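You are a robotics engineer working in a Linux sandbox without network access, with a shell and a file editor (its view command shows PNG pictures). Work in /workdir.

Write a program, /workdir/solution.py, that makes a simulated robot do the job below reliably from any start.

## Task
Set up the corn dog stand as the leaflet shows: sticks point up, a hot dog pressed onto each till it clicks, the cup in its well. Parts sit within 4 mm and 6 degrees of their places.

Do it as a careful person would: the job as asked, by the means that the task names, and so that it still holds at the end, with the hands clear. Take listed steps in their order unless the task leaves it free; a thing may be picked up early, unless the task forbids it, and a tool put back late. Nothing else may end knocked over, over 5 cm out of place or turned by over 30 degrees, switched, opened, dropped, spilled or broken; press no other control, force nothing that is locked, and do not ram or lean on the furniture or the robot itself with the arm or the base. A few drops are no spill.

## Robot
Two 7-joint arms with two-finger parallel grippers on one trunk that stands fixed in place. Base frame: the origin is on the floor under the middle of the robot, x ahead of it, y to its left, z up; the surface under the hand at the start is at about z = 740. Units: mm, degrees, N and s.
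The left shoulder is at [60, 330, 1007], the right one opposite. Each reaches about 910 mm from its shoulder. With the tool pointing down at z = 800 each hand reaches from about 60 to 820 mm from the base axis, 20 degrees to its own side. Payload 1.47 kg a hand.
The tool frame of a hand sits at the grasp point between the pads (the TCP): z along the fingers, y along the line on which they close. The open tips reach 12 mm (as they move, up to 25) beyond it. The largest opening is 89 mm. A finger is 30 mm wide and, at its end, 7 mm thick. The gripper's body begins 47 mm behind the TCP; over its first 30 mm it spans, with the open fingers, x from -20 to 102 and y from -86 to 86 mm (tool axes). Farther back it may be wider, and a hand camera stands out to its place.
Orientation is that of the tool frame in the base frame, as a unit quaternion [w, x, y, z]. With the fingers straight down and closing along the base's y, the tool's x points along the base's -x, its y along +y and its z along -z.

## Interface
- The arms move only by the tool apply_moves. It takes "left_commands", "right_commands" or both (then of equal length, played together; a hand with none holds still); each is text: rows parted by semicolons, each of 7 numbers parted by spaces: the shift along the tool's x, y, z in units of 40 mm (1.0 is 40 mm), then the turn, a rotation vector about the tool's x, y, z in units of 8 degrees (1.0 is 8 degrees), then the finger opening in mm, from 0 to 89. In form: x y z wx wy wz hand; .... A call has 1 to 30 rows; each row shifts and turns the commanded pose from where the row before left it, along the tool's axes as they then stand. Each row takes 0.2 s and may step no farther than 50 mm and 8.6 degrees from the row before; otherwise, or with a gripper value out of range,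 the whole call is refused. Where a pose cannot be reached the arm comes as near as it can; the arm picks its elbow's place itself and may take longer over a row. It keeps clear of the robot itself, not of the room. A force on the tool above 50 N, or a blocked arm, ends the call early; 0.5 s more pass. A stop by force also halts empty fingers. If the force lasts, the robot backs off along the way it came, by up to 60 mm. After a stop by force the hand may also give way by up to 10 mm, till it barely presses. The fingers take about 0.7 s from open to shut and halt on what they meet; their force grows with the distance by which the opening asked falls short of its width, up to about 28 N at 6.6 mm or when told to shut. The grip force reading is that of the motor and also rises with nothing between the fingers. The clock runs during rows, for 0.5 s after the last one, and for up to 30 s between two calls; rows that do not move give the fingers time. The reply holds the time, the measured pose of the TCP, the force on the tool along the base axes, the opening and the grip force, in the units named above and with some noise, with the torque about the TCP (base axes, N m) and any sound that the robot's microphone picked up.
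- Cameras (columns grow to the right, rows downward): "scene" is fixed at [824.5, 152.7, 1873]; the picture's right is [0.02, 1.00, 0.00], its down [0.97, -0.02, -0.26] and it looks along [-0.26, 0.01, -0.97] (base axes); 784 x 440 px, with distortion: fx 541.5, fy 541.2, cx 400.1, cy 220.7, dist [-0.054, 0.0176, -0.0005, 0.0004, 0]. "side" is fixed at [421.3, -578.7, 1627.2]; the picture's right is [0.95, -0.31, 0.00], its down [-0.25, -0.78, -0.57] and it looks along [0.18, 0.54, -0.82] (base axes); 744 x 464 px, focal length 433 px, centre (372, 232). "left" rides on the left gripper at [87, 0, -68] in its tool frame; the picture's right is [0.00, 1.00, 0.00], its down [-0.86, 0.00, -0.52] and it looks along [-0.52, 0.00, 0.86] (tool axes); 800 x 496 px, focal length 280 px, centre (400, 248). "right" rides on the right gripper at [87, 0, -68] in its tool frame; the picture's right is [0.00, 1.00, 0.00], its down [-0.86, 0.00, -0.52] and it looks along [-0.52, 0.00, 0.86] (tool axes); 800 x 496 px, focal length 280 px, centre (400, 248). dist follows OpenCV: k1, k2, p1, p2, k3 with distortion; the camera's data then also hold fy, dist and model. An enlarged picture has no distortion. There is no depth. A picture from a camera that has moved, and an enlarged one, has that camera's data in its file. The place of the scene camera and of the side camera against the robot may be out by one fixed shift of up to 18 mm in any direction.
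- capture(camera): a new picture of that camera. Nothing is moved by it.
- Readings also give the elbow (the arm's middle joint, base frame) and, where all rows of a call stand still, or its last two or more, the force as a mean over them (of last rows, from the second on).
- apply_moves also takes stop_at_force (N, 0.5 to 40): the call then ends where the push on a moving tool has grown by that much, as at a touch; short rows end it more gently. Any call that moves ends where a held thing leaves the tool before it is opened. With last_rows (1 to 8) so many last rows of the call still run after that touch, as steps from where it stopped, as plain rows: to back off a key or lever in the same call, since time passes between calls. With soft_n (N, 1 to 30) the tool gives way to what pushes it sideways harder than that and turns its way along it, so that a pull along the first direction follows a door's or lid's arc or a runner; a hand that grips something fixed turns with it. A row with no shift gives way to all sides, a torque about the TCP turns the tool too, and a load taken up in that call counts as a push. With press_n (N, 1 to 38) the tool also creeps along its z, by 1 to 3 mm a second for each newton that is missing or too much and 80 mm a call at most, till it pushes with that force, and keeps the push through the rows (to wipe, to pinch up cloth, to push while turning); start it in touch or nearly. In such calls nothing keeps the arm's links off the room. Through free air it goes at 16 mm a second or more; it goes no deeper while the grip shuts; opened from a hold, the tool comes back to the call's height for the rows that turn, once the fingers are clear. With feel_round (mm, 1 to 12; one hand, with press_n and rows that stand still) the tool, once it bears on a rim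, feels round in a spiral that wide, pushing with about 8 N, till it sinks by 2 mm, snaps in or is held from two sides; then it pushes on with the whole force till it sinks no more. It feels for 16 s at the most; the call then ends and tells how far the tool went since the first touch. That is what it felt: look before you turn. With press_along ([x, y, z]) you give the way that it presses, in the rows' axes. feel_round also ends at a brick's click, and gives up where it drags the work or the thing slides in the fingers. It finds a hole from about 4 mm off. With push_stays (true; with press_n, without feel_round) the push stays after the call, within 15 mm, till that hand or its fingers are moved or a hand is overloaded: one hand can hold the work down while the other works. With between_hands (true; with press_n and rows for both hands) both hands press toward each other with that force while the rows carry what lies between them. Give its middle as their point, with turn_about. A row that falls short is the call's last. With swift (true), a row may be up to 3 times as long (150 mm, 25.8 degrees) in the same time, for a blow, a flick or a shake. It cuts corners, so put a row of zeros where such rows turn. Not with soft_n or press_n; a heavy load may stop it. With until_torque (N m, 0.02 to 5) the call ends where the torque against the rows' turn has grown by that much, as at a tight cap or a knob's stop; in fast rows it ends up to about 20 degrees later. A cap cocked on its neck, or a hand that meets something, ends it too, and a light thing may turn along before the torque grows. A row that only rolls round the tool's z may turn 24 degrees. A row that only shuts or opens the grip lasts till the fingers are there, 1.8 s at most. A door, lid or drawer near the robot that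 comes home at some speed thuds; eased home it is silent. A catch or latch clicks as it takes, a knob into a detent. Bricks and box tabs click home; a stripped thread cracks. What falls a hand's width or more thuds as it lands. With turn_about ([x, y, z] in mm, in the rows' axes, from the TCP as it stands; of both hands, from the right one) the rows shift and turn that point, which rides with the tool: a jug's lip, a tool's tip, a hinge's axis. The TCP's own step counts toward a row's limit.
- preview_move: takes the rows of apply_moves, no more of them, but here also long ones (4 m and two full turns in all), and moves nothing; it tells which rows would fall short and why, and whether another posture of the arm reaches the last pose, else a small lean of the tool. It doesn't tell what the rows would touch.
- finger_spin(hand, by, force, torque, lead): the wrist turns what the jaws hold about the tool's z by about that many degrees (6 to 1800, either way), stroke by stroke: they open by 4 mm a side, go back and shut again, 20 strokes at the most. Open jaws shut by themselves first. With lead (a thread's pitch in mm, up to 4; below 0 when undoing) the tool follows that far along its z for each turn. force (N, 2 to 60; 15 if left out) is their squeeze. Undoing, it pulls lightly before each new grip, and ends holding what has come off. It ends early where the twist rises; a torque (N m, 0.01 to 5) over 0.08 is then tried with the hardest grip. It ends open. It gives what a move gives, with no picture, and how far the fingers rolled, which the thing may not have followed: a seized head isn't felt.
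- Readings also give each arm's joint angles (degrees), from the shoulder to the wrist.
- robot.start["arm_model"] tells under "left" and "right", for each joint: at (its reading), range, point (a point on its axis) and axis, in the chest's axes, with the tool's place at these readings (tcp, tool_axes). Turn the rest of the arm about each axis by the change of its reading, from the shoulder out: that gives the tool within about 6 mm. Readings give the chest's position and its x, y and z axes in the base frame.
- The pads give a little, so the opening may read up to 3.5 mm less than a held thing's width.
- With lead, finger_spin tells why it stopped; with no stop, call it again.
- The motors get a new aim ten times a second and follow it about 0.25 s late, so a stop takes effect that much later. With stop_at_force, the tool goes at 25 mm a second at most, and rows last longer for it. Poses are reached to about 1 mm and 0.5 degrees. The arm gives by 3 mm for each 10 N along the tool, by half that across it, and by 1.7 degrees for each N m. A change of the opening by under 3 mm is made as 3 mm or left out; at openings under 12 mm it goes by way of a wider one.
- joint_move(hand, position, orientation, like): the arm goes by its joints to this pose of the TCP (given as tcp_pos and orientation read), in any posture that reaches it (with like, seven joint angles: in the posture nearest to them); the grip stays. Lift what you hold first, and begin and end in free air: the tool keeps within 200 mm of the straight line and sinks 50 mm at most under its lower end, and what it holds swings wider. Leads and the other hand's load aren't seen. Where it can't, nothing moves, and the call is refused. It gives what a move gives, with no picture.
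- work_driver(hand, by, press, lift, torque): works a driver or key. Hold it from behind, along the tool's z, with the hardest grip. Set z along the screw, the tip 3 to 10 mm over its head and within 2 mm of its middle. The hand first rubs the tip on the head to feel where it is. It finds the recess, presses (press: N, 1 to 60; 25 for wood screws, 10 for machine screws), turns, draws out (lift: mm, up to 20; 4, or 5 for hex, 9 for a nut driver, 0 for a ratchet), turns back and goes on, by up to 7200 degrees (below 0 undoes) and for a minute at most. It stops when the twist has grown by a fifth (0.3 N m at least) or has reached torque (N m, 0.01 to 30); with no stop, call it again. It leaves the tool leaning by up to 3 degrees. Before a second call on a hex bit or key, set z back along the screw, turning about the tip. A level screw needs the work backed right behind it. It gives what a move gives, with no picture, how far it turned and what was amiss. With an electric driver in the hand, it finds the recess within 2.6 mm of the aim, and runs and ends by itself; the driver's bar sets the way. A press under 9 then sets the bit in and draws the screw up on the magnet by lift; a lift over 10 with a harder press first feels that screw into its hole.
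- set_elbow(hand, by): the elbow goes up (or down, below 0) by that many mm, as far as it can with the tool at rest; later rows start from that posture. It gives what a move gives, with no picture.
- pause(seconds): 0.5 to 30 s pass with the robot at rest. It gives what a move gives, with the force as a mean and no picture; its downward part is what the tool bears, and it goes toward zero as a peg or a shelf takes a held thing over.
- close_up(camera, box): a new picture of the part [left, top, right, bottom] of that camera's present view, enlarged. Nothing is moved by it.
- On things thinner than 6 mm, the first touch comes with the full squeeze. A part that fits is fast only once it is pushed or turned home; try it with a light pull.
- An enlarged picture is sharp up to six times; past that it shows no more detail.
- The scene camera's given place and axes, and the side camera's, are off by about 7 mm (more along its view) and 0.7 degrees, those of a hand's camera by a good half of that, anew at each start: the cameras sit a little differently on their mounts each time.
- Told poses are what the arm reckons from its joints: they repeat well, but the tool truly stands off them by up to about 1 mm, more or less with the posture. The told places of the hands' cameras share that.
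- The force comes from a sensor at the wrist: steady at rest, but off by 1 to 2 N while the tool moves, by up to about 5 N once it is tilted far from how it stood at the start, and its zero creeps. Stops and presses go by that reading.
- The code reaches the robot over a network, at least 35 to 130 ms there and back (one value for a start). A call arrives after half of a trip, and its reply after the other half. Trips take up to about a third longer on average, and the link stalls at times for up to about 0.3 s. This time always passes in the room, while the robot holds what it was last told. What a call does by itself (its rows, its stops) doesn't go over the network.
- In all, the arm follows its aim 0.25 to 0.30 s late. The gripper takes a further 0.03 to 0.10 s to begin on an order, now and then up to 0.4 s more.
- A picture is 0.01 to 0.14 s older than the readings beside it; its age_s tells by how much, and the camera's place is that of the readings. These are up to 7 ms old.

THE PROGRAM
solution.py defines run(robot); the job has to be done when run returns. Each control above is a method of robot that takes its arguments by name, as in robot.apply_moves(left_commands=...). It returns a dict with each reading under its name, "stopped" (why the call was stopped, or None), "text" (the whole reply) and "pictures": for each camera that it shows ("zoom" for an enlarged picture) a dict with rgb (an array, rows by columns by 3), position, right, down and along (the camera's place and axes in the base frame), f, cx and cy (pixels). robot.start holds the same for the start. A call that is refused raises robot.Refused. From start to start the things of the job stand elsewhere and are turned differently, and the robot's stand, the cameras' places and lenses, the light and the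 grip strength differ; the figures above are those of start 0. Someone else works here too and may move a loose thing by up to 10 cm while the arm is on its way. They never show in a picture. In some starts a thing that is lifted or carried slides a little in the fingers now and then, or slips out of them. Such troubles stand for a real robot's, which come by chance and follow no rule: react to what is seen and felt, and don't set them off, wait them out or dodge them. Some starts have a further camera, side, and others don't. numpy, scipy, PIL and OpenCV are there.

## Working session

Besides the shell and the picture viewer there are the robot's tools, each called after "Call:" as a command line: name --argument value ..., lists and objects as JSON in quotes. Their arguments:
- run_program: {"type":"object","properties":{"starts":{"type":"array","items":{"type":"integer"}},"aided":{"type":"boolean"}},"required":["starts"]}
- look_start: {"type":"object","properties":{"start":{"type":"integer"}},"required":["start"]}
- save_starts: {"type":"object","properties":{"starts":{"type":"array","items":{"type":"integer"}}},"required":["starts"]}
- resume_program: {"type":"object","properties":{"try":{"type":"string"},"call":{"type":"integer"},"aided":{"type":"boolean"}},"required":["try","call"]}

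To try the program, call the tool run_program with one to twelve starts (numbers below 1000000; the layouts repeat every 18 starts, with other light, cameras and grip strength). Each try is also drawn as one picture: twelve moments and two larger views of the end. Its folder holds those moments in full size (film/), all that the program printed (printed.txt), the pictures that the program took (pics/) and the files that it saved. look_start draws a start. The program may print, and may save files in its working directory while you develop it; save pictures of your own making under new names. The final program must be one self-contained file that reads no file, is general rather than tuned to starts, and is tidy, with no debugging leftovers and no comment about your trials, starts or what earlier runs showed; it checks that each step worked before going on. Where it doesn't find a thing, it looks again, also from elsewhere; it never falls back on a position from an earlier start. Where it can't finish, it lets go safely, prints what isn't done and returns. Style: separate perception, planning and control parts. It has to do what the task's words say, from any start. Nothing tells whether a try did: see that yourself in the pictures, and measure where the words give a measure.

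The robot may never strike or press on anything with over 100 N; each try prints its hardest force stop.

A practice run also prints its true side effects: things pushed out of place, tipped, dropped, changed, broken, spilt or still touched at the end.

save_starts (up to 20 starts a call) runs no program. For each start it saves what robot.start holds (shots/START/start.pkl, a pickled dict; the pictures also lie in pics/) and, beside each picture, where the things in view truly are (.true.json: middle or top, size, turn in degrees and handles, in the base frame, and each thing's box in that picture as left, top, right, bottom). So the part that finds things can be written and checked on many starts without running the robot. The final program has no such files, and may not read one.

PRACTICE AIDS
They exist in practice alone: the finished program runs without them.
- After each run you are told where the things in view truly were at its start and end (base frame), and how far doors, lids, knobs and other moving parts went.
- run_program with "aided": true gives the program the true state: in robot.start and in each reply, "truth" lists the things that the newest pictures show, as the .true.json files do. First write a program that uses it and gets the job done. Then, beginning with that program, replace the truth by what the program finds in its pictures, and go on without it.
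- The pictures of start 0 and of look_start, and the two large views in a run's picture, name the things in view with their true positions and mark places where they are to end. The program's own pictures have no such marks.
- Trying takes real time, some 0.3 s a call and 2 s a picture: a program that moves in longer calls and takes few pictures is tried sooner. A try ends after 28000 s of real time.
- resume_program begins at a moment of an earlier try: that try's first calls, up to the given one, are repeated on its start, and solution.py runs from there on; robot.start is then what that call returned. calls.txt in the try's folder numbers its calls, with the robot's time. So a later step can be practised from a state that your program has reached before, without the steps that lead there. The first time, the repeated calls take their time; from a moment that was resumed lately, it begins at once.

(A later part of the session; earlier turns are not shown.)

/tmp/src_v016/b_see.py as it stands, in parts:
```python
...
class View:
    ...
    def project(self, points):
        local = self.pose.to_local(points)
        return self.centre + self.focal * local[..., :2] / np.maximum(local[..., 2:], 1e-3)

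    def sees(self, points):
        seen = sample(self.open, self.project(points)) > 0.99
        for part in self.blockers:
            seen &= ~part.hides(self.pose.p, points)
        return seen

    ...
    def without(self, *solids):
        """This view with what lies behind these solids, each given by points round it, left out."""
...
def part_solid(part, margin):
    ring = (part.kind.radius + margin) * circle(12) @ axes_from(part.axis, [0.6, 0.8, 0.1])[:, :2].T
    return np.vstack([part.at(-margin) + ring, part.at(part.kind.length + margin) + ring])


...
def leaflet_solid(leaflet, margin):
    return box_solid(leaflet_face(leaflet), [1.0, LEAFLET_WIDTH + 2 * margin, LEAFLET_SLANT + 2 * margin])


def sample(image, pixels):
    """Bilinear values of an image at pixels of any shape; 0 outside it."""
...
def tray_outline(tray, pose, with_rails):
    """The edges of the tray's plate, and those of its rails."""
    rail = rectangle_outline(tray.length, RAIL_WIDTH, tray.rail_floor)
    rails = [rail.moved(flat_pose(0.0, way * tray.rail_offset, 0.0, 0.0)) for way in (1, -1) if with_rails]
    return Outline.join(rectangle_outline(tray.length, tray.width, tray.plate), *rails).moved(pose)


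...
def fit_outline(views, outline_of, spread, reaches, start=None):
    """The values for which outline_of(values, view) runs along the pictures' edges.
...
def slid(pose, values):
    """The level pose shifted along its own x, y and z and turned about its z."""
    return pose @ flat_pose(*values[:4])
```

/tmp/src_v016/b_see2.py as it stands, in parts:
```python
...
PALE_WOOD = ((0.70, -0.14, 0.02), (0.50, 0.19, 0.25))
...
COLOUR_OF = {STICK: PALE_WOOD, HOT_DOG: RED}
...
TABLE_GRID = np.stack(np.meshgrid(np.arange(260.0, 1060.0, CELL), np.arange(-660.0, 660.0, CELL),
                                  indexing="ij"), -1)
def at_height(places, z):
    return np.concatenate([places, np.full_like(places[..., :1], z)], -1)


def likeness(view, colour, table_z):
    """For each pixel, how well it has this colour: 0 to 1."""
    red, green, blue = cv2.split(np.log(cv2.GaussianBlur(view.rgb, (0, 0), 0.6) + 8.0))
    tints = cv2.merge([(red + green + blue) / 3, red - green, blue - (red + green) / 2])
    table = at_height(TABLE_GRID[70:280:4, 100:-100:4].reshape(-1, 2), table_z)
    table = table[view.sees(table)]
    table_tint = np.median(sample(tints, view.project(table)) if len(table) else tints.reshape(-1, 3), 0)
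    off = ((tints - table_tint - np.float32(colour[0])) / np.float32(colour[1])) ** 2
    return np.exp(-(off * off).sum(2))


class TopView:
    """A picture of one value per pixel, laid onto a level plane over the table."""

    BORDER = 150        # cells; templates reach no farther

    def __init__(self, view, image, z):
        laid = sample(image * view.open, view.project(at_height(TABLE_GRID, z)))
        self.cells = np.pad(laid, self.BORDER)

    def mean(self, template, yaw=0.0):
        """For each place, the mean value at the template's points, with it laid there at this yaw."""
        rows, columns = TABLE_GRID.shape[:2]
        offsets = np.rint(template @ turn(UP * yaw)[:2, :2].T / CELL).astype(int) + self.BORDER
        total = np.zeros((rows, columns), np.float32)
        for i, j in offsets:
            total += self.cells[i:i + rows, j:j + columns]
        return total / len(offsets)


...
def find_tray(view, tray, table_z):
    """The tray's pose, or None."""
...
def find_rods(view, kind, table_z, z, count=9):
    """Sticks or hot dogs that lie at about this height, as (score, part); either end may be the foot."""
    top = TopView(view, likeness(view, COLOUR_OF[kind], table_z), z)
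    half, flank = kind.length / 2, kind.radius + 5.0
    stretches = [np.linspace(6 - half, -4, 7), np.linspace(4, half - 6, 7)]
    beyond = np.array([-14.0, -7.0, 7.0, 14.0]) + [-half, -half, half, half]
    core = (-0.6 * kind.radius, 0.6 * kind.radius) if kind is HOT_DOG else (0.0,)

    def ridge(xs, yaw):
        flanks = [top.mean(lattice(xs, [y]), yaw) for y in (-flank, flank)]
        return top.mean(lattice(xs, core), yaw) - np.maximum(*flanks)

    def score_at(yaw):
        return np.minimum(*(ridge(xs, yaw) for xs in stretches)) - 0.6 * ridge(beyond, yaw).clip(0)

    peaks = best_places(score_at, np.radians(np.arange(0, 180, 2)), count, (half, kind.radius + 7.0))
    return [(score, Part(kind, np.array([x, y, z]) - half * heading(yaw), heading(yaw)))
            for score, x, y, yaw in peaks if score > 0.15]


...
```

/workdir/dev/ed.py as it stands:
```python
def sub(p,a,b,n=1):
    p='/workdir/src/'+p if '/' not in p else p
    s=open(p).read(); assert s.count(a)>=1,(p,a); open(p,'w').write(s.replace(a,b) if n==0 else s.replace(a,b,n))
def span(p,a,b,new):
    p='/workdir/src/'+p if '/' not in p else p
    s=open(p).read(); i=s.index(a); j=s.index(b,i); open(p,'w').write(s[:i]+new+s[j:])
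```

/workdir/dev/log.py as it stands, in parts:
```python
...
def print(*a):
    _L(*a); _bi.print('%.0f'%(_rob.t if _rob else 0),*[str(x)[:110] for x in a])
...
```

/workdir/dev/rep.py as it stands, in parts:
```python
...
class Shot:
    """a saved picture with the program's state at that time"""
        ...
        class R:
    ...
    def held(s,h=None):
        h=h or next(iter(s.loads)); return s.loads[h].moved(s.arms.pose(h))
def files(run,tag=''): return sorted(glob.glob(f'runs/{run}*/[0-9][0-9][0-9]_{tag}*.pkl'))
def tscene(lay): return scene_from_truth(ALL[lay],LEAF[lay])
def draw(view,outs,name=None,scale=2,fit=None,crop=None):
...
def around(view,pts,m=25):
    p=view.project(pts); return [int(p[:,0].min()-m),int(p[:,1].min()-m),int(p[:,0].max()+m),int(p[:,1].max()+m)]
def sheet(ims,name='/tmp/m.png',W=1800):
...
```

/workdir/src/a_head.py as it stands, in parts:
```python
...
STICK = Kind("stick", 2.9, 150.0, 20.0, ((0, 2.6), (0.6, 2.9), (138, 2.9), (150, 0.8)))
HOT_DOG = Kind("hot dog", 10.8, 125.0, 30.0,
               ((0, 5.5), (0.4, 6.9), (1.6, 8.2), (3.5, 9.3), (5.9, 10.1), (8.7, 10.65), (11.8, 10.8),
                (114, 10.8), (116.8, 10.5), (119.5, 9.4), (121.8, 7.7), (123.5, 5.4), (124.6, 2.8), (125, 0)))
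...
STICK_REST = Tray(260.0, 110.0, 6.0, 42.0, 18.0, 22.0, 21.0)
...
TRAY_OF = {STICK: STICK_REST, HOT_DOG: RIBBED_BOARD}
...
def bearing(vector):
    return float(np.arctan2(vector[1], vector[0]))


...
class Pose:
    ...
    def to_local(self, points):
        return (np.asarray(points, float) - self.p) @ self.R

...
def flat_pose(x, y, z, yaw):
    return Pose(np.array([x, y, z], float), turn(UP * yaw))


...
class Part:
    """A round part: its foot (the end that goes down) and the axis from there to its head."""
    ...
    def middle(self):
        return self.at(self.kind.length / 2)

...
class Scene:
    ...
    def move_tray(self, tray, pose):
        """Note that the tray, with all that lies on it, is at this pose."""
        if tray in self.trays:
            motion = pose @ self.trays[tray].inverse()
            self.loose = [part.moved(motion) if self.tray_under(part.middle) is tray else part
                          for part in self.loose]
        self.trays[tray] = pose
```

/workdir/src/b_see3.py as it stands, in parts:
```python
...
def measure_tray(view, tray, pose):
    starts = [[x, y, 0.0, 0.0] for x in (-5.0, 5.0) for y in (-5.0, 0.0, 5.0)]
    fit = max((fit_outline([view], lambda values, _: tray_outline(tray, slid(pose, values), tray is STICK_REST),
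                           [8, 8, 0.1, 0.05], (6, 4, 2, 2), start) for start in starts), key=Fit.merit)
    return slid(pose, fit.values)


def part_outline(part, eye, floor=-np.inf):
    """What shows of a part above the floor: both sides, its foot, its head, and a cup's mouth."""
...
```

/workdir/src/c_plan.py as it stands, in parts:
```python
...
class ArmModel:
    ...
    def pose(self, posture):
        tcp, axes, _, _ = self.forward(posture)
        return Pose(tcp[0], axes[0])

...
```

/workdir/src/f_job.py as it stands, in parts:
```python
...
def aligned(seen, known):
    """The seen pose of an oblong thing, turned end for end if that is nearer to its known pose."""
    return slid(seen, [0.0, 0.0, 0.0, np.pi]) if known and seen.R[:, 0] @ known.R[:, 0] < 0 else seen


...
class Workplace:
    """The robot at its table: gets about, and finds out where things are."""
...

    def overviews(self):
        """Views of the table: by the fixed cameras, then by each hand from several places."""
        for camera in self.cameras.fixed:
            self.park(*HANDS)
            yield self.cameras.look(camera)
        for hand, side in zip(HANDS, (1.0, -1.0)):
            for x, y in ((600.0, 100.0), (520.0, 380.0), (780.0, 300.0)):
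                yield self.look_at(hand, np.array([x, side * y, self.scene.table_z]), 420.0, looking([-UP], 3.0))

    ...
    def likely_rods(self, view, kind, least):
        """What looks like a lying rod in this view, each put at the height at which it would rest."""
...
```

View /tmp/m.png

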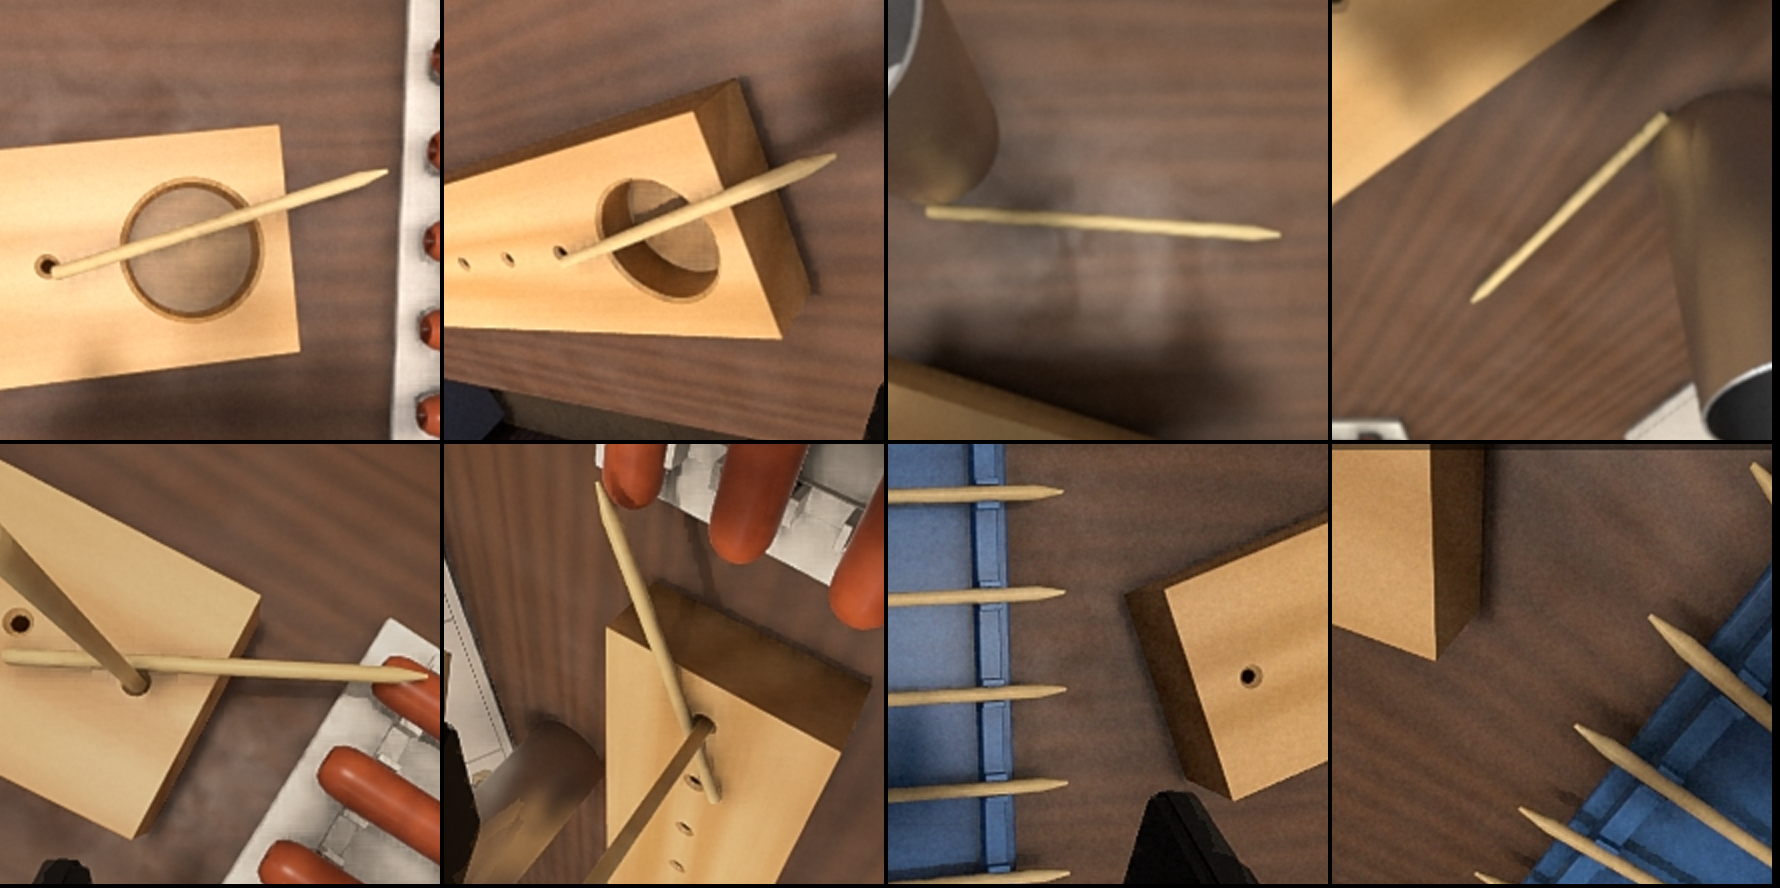

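```bash
cd /workdir && f=runs/017_start54/log.txt; grep -n "DROP\|Setback" $f | cut -c1-100; n=$(grep -n "doesn't go in" $f | head -1 | cut -d: -f1); c=$(head -$n $f | grep -n CHOOSE | tail -1 | cut -d: -f1); sed -n "$c,$((c+52))p" $f | grep -v "PIC\|park<" | cut -c1-170 | sed 's/  */ /g'
```

```text
147:!! DROP stick [573.4 343.5 820.9]
154:Setback: the stick isn't in the fingers.
381:Setback: the stick doesn't go in.
556:Setback: the stick doesn't go in.
738:Setback: the stick doesn't go in.
904:!! DROP stick [444.8 224.  860. ]
910:Setback: the stick isn't in the fingers.
950:Setback: the right hand has nowhere to look from.
1004:Setback: no loose stick is to be seen.
1050:Setback: no loose stick is to be seen.
1071:Setback: the right hand has nowhere to look from.
1092:Setback: the right hand has nowhere to look from.
== CHOOSE stick left [703.6 325.6 761. ] direct True cost 0.6 lean 40 foot [65.1 0. 74.7] (1.9s)
 121 213.7 J _tr<take l [700.3 302.8 835.7] F [ 0.2 0.4 -0.1] w 20.1 0.1 
 . measure_lying stick mid [703.2 325.5 761.2] ax [-10. -56. 0.] g0.99 err [ 0.2 -0.5 0.2] tilt 90 73/74 11/11 11/11 0/0 v[0.1 0.4 0.2 0.1 0. 0.5] 
 123 215.4 take<fetch l [698.2 302.8 836.7] F [ 0. -0.2 0.1] w 20.1 0.1 
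 124 218.4 take<fetch l [698.6 304. 777.4] F [ 0.2 -0.3 0.1] w 20.1 0.1 
 125 219.7 fingers<take l [698.6 303.8 776.9] F [0. 0. 0.3] w 5.6 27.3 
 . check_in_hand stick mid [702.7 325.9 761.2] ax [-10. -56. 0.] g1.01 err [ 0.7 -0.1 -0.8] tilt 90 | True 45/45 11/11 0/0 0/0 v[-0. -0. -0.3 -0.1 0. 1.4] 
 127 221.4 take<fetch l [698.8 303.4 836.4] F [ 0.3 -0.3 0.2] w 5.6 26.7 
 128 223.7 J _tr<begin l [618.7 204.7 899.5] F [-0.1 0. 0.1] w 5.6 26.8 
 129 224.9 J _tr<begin l [599.7 138.5 900.9] F [-0.3 0.2 0.4] w 5.6 26.8 
 130 226.2 J _tr<begin l [597. 110.3 909.1] F [-0.1 -0.2 0.6] w 5.6 27.3 
 . measure_block [615. 90. 776.8] -15.4 | 0.94 
 . check_in_hand stick mid [598. 94.6 885.2] ax [ 0. 0. 57.] g1.01 err [-0. -1.4 -0.8] tilt 0 | False 38/46 5/11 0/0 0/0 v[-0.1 -0.2 -1.5 0. 0. -0.5] 
 132 228.9 J _tr<begin r [ 493.5 -452.3 1042. ] F [ 0.1 0.2 -1. ] w 88.8 0.2 
 133 231.0 J _tr<begin r [394.9 13.1 987.9] F [ 0.5 0.3 -1.3] w 88.8 0.0 
 134 232.5 J _tr<begin r [470.1 40.8 870.9] F [-0.2 0.4 -1.3] w 88.8 0.0 
 136 234.2 J _tr<park r [394.3 13.1 987.5] F [ 0. 0.3 -1.4] w 88.8 0.0 
 137 236.4 J _tr<park r [ 493.8 -453.5 1043.7] F [ 0.5 0.5 -0.6] w 88.8 0.0 
 138 238.4 J _tr<park r [ 340.9 -620.4 1072.2] F [ 0.5 0.4 -1. ] w 88.8 0.0 
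 . measure_block [614.8 89.8 775.5] -15.3 | 0.97 
 . measure_in_hand stick mid [599.7 80.3 885.7] ax [ 0. -0. 57.] g0.93 err [ 1.7 -15.7 -0.3] tilt 0 107/119 16/22 11/11 0/0 v[14.5 0.5 -1.1 0. 0.5 -8.9] (1.
 139 241.1 J _tr<begin l [595.2 123.7 909.7] F [-0.2 0.1 0.5] w 5.6 27.6 
 . measure_block [615.4 89.9 776.7] -15.4 | 0.92 
 141 242.9 lower_in<set_in l [596.4 124.7 879.5] F [-0.1 -0.1 0.6] w 5.6 26.4 
 142 244.5 lower_in<set_in l [597. 124.8 873.7] F [-0.5 0.1 1. ] w 5.6 26.8 STOP 5 
 143 245.5 lower_in<set_in l [596.7 124.7 886.8] F [-0.1 -0.2 0.3] w 5.6 27.1 
 144 246.5 lower_in<set_in l [596.2 122.9 879.8] F [-0.3 0.1 0.4] w 5.6 27.1 
 145 248.1 lower_in<set_in l [596.2 122.5 873.6] F [-0.2 -0.3 0.1] w 5.6 26.8 STOP 5 
 146 249.1 lower_in<set_in l [595.9 122.4 886.5] F [-0.4 0.1 0. ] w 5.6 26.5 
 147 250.1 lower_in<set_in l [596.6 126.1 880.2] F [-0.4 -0.1 0.2] w 5.6 27.4 
 148 251.7 lower_in<set_in l [597.4 125.6 873.5] F [-0.2 0. 0.7] w 5.6 27.4 STOP 5 
 149 252.7 lower_in<set_in l [596.4 125.3 886.6] F [-0.2 0. 0.1] w 5.6 27.2 
 150 253.6 lower_in<set_in l [597.6 124.6 880. ] F [-0.2 0. 0.2] w 5.6 27.4 
 151 255.3 lower_in<set_in l [598. 124.8 873.6] F [-0.6 0.1 1.1] w 5.6 27.1 STOP 5 
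 152 256.2 lower_in<set_in l [597.8 124.9 886.8] F [-0.3 -0.2 0.4] w 5.6 27.1 
 153 257.2 lower_in<set_in l [594.5 123.9 879.7] F [-0.4 0.2 0.3] w 5.6 27.2 
 154 258.8 lower_in<set_in l [594.8 124.2 873.7] F [-0.5 0. 1. ] w 5.6 27.1 STOP 5 
 155 259.8 lower_in<set_in l [594.5 124. 886.6] F [-0.2 0.2 0.2] w 5.6 27.3 
 156 260.7 lower_in<set_in l [596.7 120.2 879.6] F [-0.5 -0.1 0.4] w 5.6 27.0 
 157 262.4 lower_in<set_in l [596.5 119.9 873.8] F [-0.4 0.2 0.9] w 5.6 26.6 STOP 5 
 158 263.3 lower_in<set_in l [596.2 120. 886.2] F [-0.4 -0.2 0.2] w 5.6 27.3 
 159 264.3 lower_in<set_in l [595.7 127.8 879.9] F [-0.2 0. 0.4] w 5.6 26.7 
 160 265.9 lower_in<set_in l [596.5 127.9 873.6] F [-0.3 0. 0.4] w 5.6 26.9 STOP 5 
 161 266.9 lower_in<set_in l [596.2 127.6 886.4] F [-0.3 0. 0.1] w 5.6 26.9 
 162 268.0 J _tr<begin l [595.1 124.2 909.1] F [-0.1 0. 0. ] w 5.6 27.3 
 . measure_block [615.4 90. 776.5] -15.5 | 0.92 
 . check_in_hand stick mid [597.9 94.4 886.8] ax [ 0. 0. 57.] g0.93 err [ 1.9 -15.6 -0.2] tilt 0 | True 43/52 7/11 0/0 0/0 v[ 0. -0. 0.8 0. -0. 0.4] 
```

```bash
cd /workdir && f=runs/017_start55/log.txt; n=$(grep -n "as it is held" $f | head -1 | cut -d: -f1); c=$(head -$n $f | grep -n CHOOSE | tail -1 | cut -d: -f1); sed -n "$c,${n}p" $f | grep -v "PIC\|park<" | cut -c1-170 | sed 's/  */ /g'; grep -n "rods_on_tray left" $f | head -1; awk '/rods_on_tray left/{f=1} f&&/ \. /{print; if(++n>16) exit}' $f | cut -c1-170 | sed 's/  */ /g'
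```

```text
== CHOOSE stick left [635.4 341. 751.6] direct True cost 2.4 lean 32 foot [72.1 0. 70.8] (1.6s)
 90 165.1 J _tr<take l [669.4 151.5 865.1] F [ 0. -0.7 -0.1] w 20.2 0.0 
 91 166.8 J _tr<take l [634.8 330.4 836.1] F [-0.3 -0.1 -0.8] w 20.2 0.1 
 . measure_lying stick mid [635.6 344.2 751.8] ax [ -2. -57. 9.] g1.00 err [-0.4 4.2 -9.2] tilt 90 71/74 11/11 4/11 0/0 v[ 0.7 -0. -3.1 0.5 0. 3.2] 
 93 167.8 take<fetch l [635.7 334.1 836.4] F [-0.5 0.1 -1. ] w 20.2 0.0 
 94 170.8 take<fetch l [634.2 323. 777.4] F [-0.5 0.1 -0.9] w 20.2 0.0 
 95 172.2 fingers<take l [634.1 323. 777.3] F [-0.4 0.1 -0.8] w 5.8 26.5 
 . check_in_hand stick mid [634.6 342.2 752.7] ax [ -2. -57. 9.] g1.04 err [-0.4 2.2 -8.3] tilt 90 | False 45/50 5/11 11/11 0/0 v[-0.5 -0.1 2.1 0. -0. 4. ]
 97 174.1 take<fetch l [635.2 324.6 837.6] F [-0.3 0.2 -1. ] w 5.8 27.2 
 98 176.3 J _tr<begin l [687.1 113.2 913.7] F [ 0.4 0. -0.1] w 5.8 27.0 
 99 178.3 J _tr<begin l [710.9 20.9 907.3] F [0.4 0. 0.1] w 5.8 26.8 
 . measure_block [720.7 37.5 775.4] -73.0 | 0.97 
 . check_in_hand stick mid [725.3 11.4 876.2] ax [ 7. -4. 57.] g1.09 err [ 4.3 -3.6 -10.8] tilt 17 | False 41/46 11/11 10/11 0/0 v[ 0.2 -0. -5.5 -0. 0.1 4.8
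 101 182.1 J _tr<begin r [ 678.9 -123. 890.5] F [-0.4 -0.6 -0.4] w 88.9 0.2 
 103 184.8 J _tr<park r [ 339.9 -621.8 1072. ] F [-0.2 0. -0.1] w 88.9 0.1 
 . measure_block [719.9 38.4 777.3] -73.0 | 0.94 
 . measure_in_hand stick mid [729.5 8.7 882.9] ax [ 21. -14. 51.] g1.05 err [ 8.5 -6.3 -5.1] tilt 17 77/111 21/22 18/22 0/0 v[11.3 -0. 0.6 0. 18.1 1.3] (1.
Setback: the stick can't be set in as it is held.
95:   38        PIC 016_rods_on_tray left
 . find_tray [702. 338. 740.] 0.0 
 . measure_tray [711. 337. 740.] -1.8 
 . measure_stray stick mid [721. 337.1 761.9] ax [ -2. -57. 0.] g0.97 err [-1. 0.1 0.9] tilt 90 148/148 22/22 22/22 0/0 v[ 0.9 0.6 7.1 -0.1 0.3 -3.3] (1.9
 . foot_evidence 2.67 63/74 3/11 11/11 0/0 v[-0.2 -0. 0. 0.1 0. -2.3] 
 . foot_evidence 1.17 68/74 10/11 11/11 0/0 v[ 0.2 0.5 0.8 0.1 0. -1.4] 
 . measure_lying stick mid [720.9 336.7 760.4] ax [ -2. -57. -0.] g0.97 err [-1.1 -0.3 -0.6] tilt 90 71/74 11/11 11/11 0/0 v[-0.6 0. 0.4 0.1 -0. -2.8] 
 . measure_stray stick mid [678.1 338.8 761.6] ax [ -2. -57. 0.] g0.96 err [-0.9 -0.2 0.6] tilt 90 148/148 22/22 22/22 0/0 v[ 0.5 -0.2 -0.5 -0. 0.2 -4.1] (1.8
 . foot_evidence 2.17 64/74 3/11 11/11 0/0 v[-0.3 -0.1 0.8 0. 0. -2.3] 
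 . foot_evidence 2.33 68/74 3/11 11/11 0/0 v[-0.3 0.6 1.5 0. -0. -2. ] 
 . measure_lying stick mid [678. 338.9 760.5] ax [ -2. -57. -0.] g0.97 err [-1. -0.1 -0.5] tilt 90 69/74 11/11 11/11 0/0 v[-0.5 0. -0.1 0.1 -0. -2.8] 
 . measure_stray stick mid [764.3 335.6 760.9] ax [ -2. -57. 0.] g0.96 err [-0.7 -0.4 -0.1] tilt 90 148/148 22/22 22/22 0/0 v[-0.1 -0.3 -1.3 -0. 0.1 -3.6] (1.9
 . foot_evidence 3.00 59/74 1/11 11/11 0/0 v[-0.2 -0.1 0.5 0.1 0. -2. ] 
 . foot_evidence 1.50 69/74 7/11 11/11 0/0 v[ 0.1 -0.1 0.4 0. 0. -1.7] 
 . measure_lying stick mid [764.2 335.8 760.4] ax [ -2. -57. -0.] g0.97 err [-0.8 -0.2 -0.6] tilt 90 67/74 11/11 11/11 0/0 v[-0.6 0.1 -0.1 0.1 -0. -2.8] 
 . measure_stray stick mid [635.4 341.9 751.5] ax [ -2. -57. 9.] g0.99 err [-0.6 1.9 -9.5] tilt 90 116/148 19/22 22/22 0/0 v[-9.5 0.7 6.3 0.1 9. -1.2] (1.9
 . foot_evidence 0.83 66/74 5/11 11/11 0/0 v[-0.3 0.1 4.6 -0.1 -0. -1.7] 
 . foot_evidence 1.50 34/74 6/11 0/11 0/0 v[ 0.2 3.4 3.5 -1.6 0. -0.2] 
```

```bash
cd /workdir && cat > /tmp/t.py <<'E'
exec(open('/workdir/dev/rep.py').read())
ims=[]
f=files('017_start54','measure_load')[0]; s=Shot('017_start54',f); part=s.held('left'); v=s.view
bad=Part(STICK,part.foot+[1.7,-14.5,0],part.axis); e=v.pose.p
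ims.append(draw(v,[part_outline(part,e),part_outline(bad,e)],scale=2,crop=around(v,[part.foot,part.head],70)))
ims.append(draw(v,[],scale=2,crop=around(v,[part.foot,part.head],70)))
s=Shot('017_start55',16); v=s.view; T=flat_pose(711,337,740,np.radians(-1.8))
ims.append(draw(v,[tray_outline(STICK_REST,T,True)],scale=2,crop=around(v,tray_outline(STICK_REST,T,True).points,25)))
sheet(ims,W=1700)
E
OMP_NUM_THREADS=1 python /tmp/t.py; sed -n 12,60p src/b_see.py; sed -n 137,156p src/b_see.py
```

```text
class View:
    """A picture with the pinhole camera that took it."""

    def __init__(self, picture, pose):
        self.pose = pose
        self.focal = np.array([picture["f"], picture.get("fy", picture["f"])], float)
        self.centre = np.array([picture["cx"], picture["cy"]], float) - 0.5
        rgb = np.ascontiguousarray(picture["rgb"])
        if np.any(picture.get("dist", 0)):
            lens = np.diag([*self.focal, 1.0])
            lens[:2, 2] = self.centre
            rgb = cv2.undistort(rgb, lens, np.array(picture["dist"], float))
        self.rgb = rgb.astype(np.float32)
        self.open = np.zeros(rgb.shape[:2], np.float32)     # 1 where nothing of the robot is in the way
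        self.open[3:-3, 3:-3] = 1.0
        self.blockers = ()

    def project(self, points):
        local = self.pose.to_local(points)
        return self.centre + self.focal * local[..., :2] / np.maximum(local[..., 2:], 1e-3)

    def sees(self, points):
        seen = sample(self.open, self.project(points)) > 0.99
        for part in self.blockers:
            seen &= ~part.hides(self.pose.p, points)
        return seen

    def posed(self, pose):
        """This view, as taken from that pose."""
        view = copy.copy(self)
        view.pose = pose
        return view

    def among(self, parts):
        """This view, with these parts hiding what lies behind them."""
        view = copy.copy(self)
        view.blockers = parts
        return view

    def without(self, *solids):
        """This view with what lies behind these solids, each given by points round it, left out."""
        view = copy.copy(self)
        view.open = self.open.copy()
        for points in solids:
            if self.pose.to_local(points)[:, 2].min() > 2.0:
                hull = cv2.convexHull(np.rint(self.project(points).clip(-1e4, 1e4)).astype(np.int32))
                cv2.fillConvexPoly(view.open, hull, 0.0)
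        return view

def block_outline(block, eye, holes):
    """The edges of the block's top, of its well and of these holes."""
    eye = block.to_local(eye)
    edges = [rectangle_outline(*BLOCK_SIZE[:2], 0.0)]
    for offset, radius, count in [(WELL_OFFSET, WELL_RADIUS, 36), *((HOLE_OFFSETS[n], HOLE_RADIUS, 12) for n in holes)]:
        mouth = np.array([offset, 0.0, 0.0])
        throat = ring_outline(mouth - CHAMFER * UP, radius, count)
        exits = throat.points + (eye - throat.points) * CHAMFER / (eye[2] + CHAMFER)
        throat.shown = np.linalg.norm(exits - mouth, axis=1) < radius + CHAMFER - 0.3
        edges.append(throat)
    return Outline.join(*edges).moved(block)


def tray_outline(tray, pose, with_rails):
    """The edges of the tray's plate, and those of its rails."""
    rail = rectangle_outline(tray.length, RAIL_WIDTH, tray.rail_floor)
    rails = [rail.moved(flat_pose(0.0, way * tray.rail_offset, 0.0, 0.0)) for way in (1, -1) if with_rails]
    return Outline.join(rectangle_outline(tray.length, tray.width, tray.plate), *rails).moved(pose)
```

View /tmp/m.png

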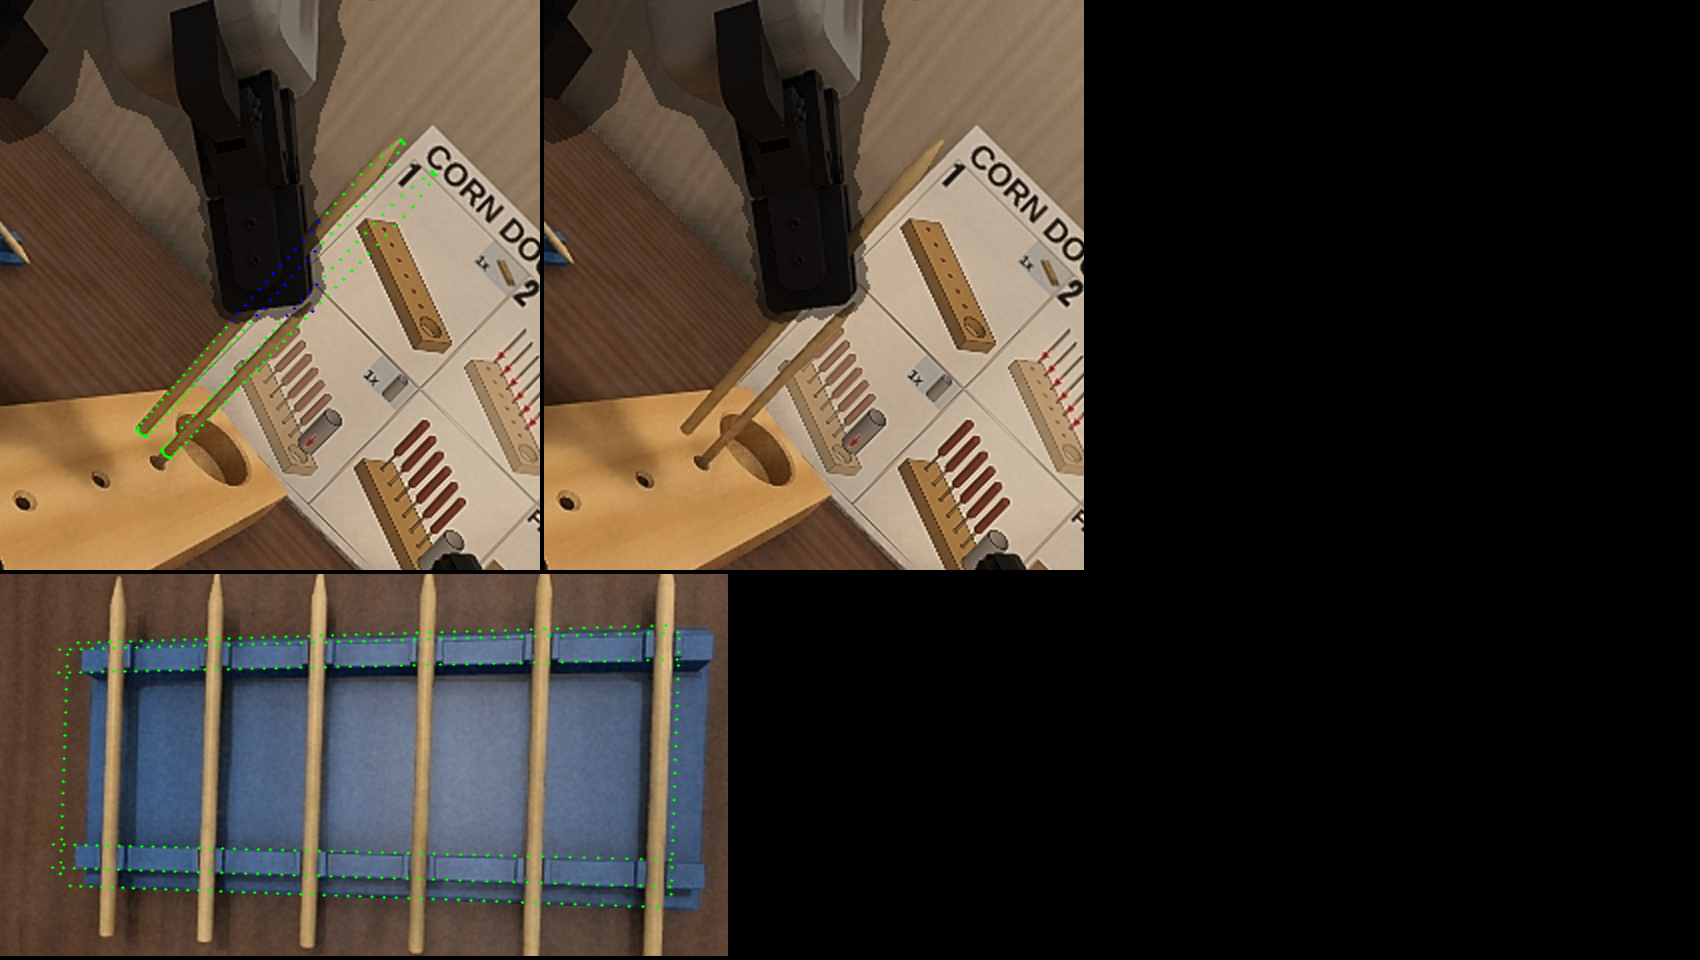

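```bash
cd /workdir && cat > /tmp/t.py <<'E'
exec(open('/workdir/dev/rep.py').read())
rows=[]
for run in sorted(os.listdir('runs')):
    if run[:3] not in ('015','016','017'): continue
    seen=set()
    for f in files(run,'rods_on_tray'):
        s=Shot(run,f)
        if s.camera in seen: continue
        seen.add(s.camera); kind=STICK if s.camera=='left' else HOT_DOG; tray=TRAY_OF[kind]; sc=s.scene; top=s.view
        w=Workplace.__new__(Workplace); w.scene=sc; T=tscene(s.lay).trays[tray]
        rough=find_tray(top.without(leaflet_solid(sc.leaflet,10.0)),tray,sc.table_z); sc.move_tray(tray,aligned(rough,sc.trays[tray]))
        g=w.likely_rods(top,kind,0.3); bare=top.without(*(part_solid(x,5.0) for x in g)); m=measure_tray(bare,tray,sc.trays[tray])
        e=lambda P:[*T.to_local(P.p)[:2],np.degrees(bearing(T.R.T@aligned(P,T).R[:,0]))]
        rows.append([kind is STICK,len(g),*e(rough),*e(m)])
        if abs(rows[-1][5])>2.5 or abs(rows[-1][6])>2.5:
            print(run,kind.name,np.array(rows[-1]))
            for x in (-5,0,5):
                fit=fit_outline([bare], lambda values, _: tray_outline(tray, slid(sc.trays[tray], values), tray is STICK_REST),[8, 8, 0.1, 0.05], (6, 4, 2, 2), [x,0,0,0]); print('  ',fit.values,fit.matched.sum(),fit.seen.sum())
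r=np.array(rows)
for k in (0,1): print(k,np.abs(r[r[:,0]==k]).max(0),r[r[:,0]==k].std(0))
E
OMP_NUM_THREADS=1 python /tmp/t.py; grep -h "measure_in_hand" runs/01[567]*/log.txt | sed 's/  */ /g; s/ . measure_in_hand//; s/mid .* g\([01]\)/g\1/' | cut -c1-130
```

```text
015_start27 hot dog [ 0.   6.   5.8  3.  -0.6  5.8  0.8  0. ]
   [ 0.  -2.2 -0.   0. ] 25 47
   [ 0.  -2.2 -0.   0. ] 25 47
   [ 3.6 -2.2 -0.   0. ] 25 47
016_start45 hot dog [ 0.   6.  -3.3 -1.1 -0.6 -7.4  0.4 -0. ]
   [-4.1  1.5 -0.   0. ] 27 48
   [-0.4  1.5 -0.   0. ] 27 48
   [-0.3  1.5 -0.   0. ] 27 48
016_start46 stick [ 1.   6.  -1.6  3.  -1.3 -2.7  0.5  0.1]
   [-1.  -2.5 -0.   0. ] 151 211
   [ 0.9 -2.5 -0.   0. ] 147 206
   [ 0.9 -2.5 -0.   0. ] 147 206
017_start50 hot dog [ 0.   6.   4.3 -2.8 -0.9  6.1 -0.4 -0.3]
   [-4.3 -2.2 -0.   0. ] 23 50
   [-0.5 -2.3 -0.   0. ] 23 47
   [-1.8 -2.4 -0.   0. ] 27 48
017_start50 stick [ 1.   6.   1.5 -0.1 -0.7  6.6 -0.3 -0. ]
   [-0.9 -0.1 -0.   0. ] 133 209
   [-2.9 -0.1  0.   0. ] 135 201
   [ 5.1 -0.1 -0.   0. ] 127 191
017_start55 stick [ 1.   6.   1.5  0.1  2.1 10.6 -0.7  0.3]
   [-1.6 -0.7 -0.  -0. ] 120 212
   [-1.6 -0.7 -0.  -0. ] 121 210
   [ 9. -1. -0. -0.] 111 190
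0 [0.  6.  5.9 5.2 2.1 7.4 1.5 0.8] [0.  0.  3.8 2.6 1.1 2.4 0.7 0.2]
1 [ 1.   7.   3.6  6.   2.1 10.6  1.3  0.5] [0.  0.4 1.9 2.  1.1 2.6 0.6 0.2]
 stick g0.98 err [-0.3 0. 0.7] tilt 7 103/110 22/22 17/18 v[-0.9 -0.2 0.6 -0.1 -1. -2.7] 
 hot dog g0.93 err [ 0.5 -1.4 1.2] tilt 1 86/101 21/22 16/18 v[-1.2 -0. 0.1 -0. -0.2 -0.9] 
 stick g1.01 err [0.9 0. 0.9] tilt 16 97/103 22/22 22/22 v[-1. -0.3 -0.8 0.1 -0.1 -0.1] 
 stick g0.99 err [-0. -0. -0.9] tilt 0 99/100 17/22 11/11 v[-0.3 0. -1. 0.1 0.2 -1. ] 
 hot dog g0.95 err [-0.4 0. -0.6] tilt 1 97/101 18/22 18/22 v[-1.2 0.1 -2. -0. -1.1 0.4] 
 hot dog g0.91 err [-0.5 0.3 -1. ] tilt 7 90/102 20/22 18/22 v[ 0.1 0. -2.3 -0. -0.4 0.9] 
 hot dog g0.97 err [0.5 0.1 2.6] tilt 172 102/103 18/22 17/22 v[-0.5 0. -0.8 -0.2 -0.3 0.1] 
 hot dog g0.98 err [-0.3 2.5 2.4] tilt 172 103/106 21/22 12/22 v[ 1.4 -0.1 -0.5 0. 0.1 1.5] (1.5s)
 hot dog g0.96 err [ 0.5 -2.2 2.3] tilt 172 99/102 17/22 18/22 v[-1.6 0.1 -1.3 -0. -0.4 -0.3] 
 hot dog g0.99 err [-0.5 1.2 0.1] tilt 8 80/82 21/22 11/11 v[ 1.5 -0.2 0. 0.1 0.2 5.1] 
 hot dog g0.98 err [-0.9 0.9 0.3] tilt 0 73/75 20/22 9/11 v[ 0.4 -0. 0.4 -0.1 -0.2 2.8] 
 hot dog g0.92 err [ 0.2 0.7 -0.1] tilt 0 90/103 22/22 20/22 0/0 v[ 0.7 -0. -0.6 -0. 0.2 0.8] 
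 hot dog g0.92 err [0.7 0. 0.4] tilt 0 100/105 19/22 20/22 0/0 v[ 0.7 0.2 -0.3 -0.1 0.1 0.3] 
 hot dog g0.91 err [ 0.2 -0.4 0.7] tilt 11 98/106 20/22 20/22 0/0 v[-1.4 0.2 0.2 0.2 -0.4 -2.6] 
 cup g1.00 err [ -1. -0. -15.4] tilt 0 91/98 16/21 5/8 0/0 v[ -1.1 -0.1 -18.5 0.1 0. -1. ] (1.5s)
 stick g1.02 err [0.5 0.2 0.8] tilt 30 97/100 22/22 22/22 0/0 v[-2.6 -0.3 2.4 -0.1 13.8 0.9] 
 stick g1.01 err [-1.1 -0.2 1.4] tilt 176 92/104 4/22 19/22 0/0 v[-1.1 -0.2 -0.7 0.2 -3.6 -0.2] 
 stick g0.99 err [-0.5 0.1 -0.3] tilt 0 100/103 12/22 11/11 0/0 v[ 0.4 -0.1 -1.1 -0.1 -0.5 -0.4] 
 stick g1.01 err [-0.8 -0. 1. ] tilt 16 99/106 20/22 6/11 0/0 v[ 3.4 -0.3 -0.1 0. -16.2 2.2] 
 stick g0.97 err [-0.3 0.2 0.9] tilt 0 93/96 15/22 11/11 0/0 v[-1.2 -0.2 0.7 0.1 0.1 -4.9] 
 stick g0.93 err [ 1.7 -15.7 -0.3] tilt 0 107/119 16/22 11/11 0/0 v[14.5 0.5 -1.1 0. 0.5 -8.9] (1.5s)
 stick g0.93 err [ 2.3 -30.9 1.9] tilt 0 101/130 14/22 9/13 0/0 v[14.6 0.2 2.9 0.1 0.4 0.7] 
 stick g0.97 err [ 4. -42. -6.4] tilt 0 93/130 17/22 8/22 0/0 v[10.3 0.8 -8.7 0.3 -3.2 3.3] 
 stick g0.95 err [ 1.8 -15. -2.4] tilt 0 111/121 17/22 10/11 0/0 v[14.3 0.3 -3.3 -0. 0.5 -6.6] 
 stick g0.98 err [ 2.4 -26.4 0.7] tilt 0 103/131 16/22 6/11 0/0 v[10.2 0.2 3. 0.1 -2.8 3.4] 
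 stick g1.01 err [ 3.5 -36.6 -8.8] tilt 4 90/129 17/22 10/22 0/0 v[10.4 0.1 -7.9 0.2 -2.6 2.6] 
 stick g0.95 err [ 1.3 -16. -2.5] tilt 0 113/128 17/22 10/22 0/0 v[15.8 0.4 -3.3 -0.1 0.6 -5.4] 
 stick g0.96 err [ 3.5 -30.3 4.5] tilt 1 108/133 16/22 12/22 0/0 v[15. 0.2 7.9 0.2 0.4 1.3] 
 stick g0.95 err [ 4.5 -45.5 12.7] tilt 1 100/141 15/22 13/16 0/0 v[14.4 -0. 7.7 0.2 0. -0.9] 
 stick g0.96 err [-0.1 -0.3 0.3] tilt 0 90/103 19/22 11/11 0/0 v[-0.4 -0.4 -0.2 0.2 0.1 -4.4] 
 stick g1.05 err [ 8.5 -6.3 -5.1] tilt 17 77/111 21/22 18/22 0/0 v[11.3 -0. 0.6 0. 18.1 1.3] (1.5s)
 stick g1.00 err [ 0.2 -1.4 -3.8] tilt 0 97/102 13/22 19/22 0/0 v[ 0.5 -0. -4.2 0.1 0.2 -0.2] 
```

```bash
cd /workdir && python - <<'E'
exec(open('dev/ed.py').read())
span('b_see2.py','def likeness(view, colour, table_z):','class TopView','''def tints_of(rgb):
    red, green, blue = cv2.split(np.log(rgb + np.float32(8.0)))
    return cv2.merge([(red + green + blue) / 3, red - green, blue - (red + green) / 2])


def likeness(view, colour, table_z):
    """For each pixel, how well it has this colour: 0 to 1."""
    tints = tints_of(cv2.GaussianBlur(view.rgb, (0, 0), 0.6))
    table = at_height(TABLE_GRID[70:280:4, 100:-100:4].reshape(-1, 2), table_z)
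    table = table[view.sees(table)]
    table_tint = np.median(sample(tints, view.project(table)) if len(table) else tints.reshape(-1, 3), 0)
    off = ((tints - table_tint - np.float32(colour[0])) / np.float32(colour[1])) ** 2
    return np.exp(-(off * off).sum(2))


def standing_out(view, width):
    """For each pixel, how plainly it belongs to something narrower than so many pixels: 0 to 1."""
    ground = cv2.medianBlur(view.rgb.astype(np.uint8), 2 * int(np.clip(1.5 * width, 3, 30)) + 1)
    off = (tints_of(cv2.GaussianBlur(view.rgb, (0, 0), 0.8)) - tints_of(ground)) / np.float32([0.16, 0.045, 0.09])
    return 1.0 - np.exp(-(off * off).sum(2))


''')
sub('b_see2.py','''    top = TopView(view, likeness(view, COLOUR_OF[kind], table_z), z)
''','''    image = likeness(view, COLOUR_OF[kind], table_z)
    if kind is STICK:       # it may lie on wood
        image *= standing_out(view, 2 * kind.radius * view.focal[0] / max(view.pose.p[2] - z, 50.0))
    top = TopView(view, image, z)
''')
E
cat > /tmp/t.py <<'E'
exec(open('/workdir/dev/rep.py').read())
ims=[]
for run,n in (('017_start50',34),('017_start50',36),('017_start52',45),('017_start52',27)):
    f=sorted(files(run),key=lambda f:abs(int(f.split('/')[-1][:3])-n))[0]
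    if n==34: f=[x for x in files(run,'overviews') if int(x.split('/')[-1][:3])>25][0]
    s=Shot(run,f); v=s.view; z=758; w=5.8*v.focal[0]/(v.pose.p[2]-z); print(f,s.camera,w)
    im=likeness(v,PALE_WOOD,740)*standing_out(v,w)
    ims.append(np.repeat((im*255).astype(np.uint8)[...,None],3,2))
    print([(round(sc,2),r.middle[:2].round().tolist()) for sc,r in find_rods(v,STICK,740,758)])
sheet(ims,W=1620)
E
OMP_NUM_THREADS=1 python /tmp/t.py
```

```text
runs/017_start50/027_overviews.pkl scene 3.0219818657575477
[(0.93, [682.0, 176.0]), (0.91, [726.0, 176.0]), (0.9, [638.0, 174.0]), (0.88, [770.0, 176.0]), (0.87, [856.0, 190.0]), (0.86, [812.0, 186.0]), (0.68, [734.0, -436.0]), (0.34, [514.0, -422.0]), (0.34, [994.0, -234.0])]
runs/017_start50/036_stray_rod.pkl right 6.208870793609391
[(0.85, [610.0, -264.0]), (0.39, [730.0, -424.0]), (0.31, [542.0, -96.0]), (0.27, [606.0, -114.0]), (0.26, [588.0, -288.0]), (0.25, [686.0, -416.0]), (0.23, [620.0, -376.0]), (0.22, [530.0, -426.0]), (0.22, [590.0, -126.0])]
runs/017_start52/045_stray_rod.pkl left 7.391107856464211
[(0.66, [634.0, -120.0]), (0.3, [660.0, 122.0]), (0.29, [586.0, -92.0]), (0.26, [602.0, -52.0]), (0.24, [656.0, -54.0]), (0.23, [552.0, 86.0]), (0.2, [630.0, -192.0]), (0.2, [612.0, -32.0]), (0.19, [652.0, -212.0])]
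runs/017_start52/027_stray_rod.pkl right 7.28954477108066
[(0.74, [606.0, -124.0]), (0.38, [546.0, -522.0]), (0.26, [584.0, -94.0]), (0.24, [584.0, -212.0]), (0.21, [628.0, -522.0]), (0.21, [410.0, -180.0]), (0.2, [660.0, 94.0]), (0.19, [568.0, -176.0]), (0.19, [450.0, -218.0])]
```

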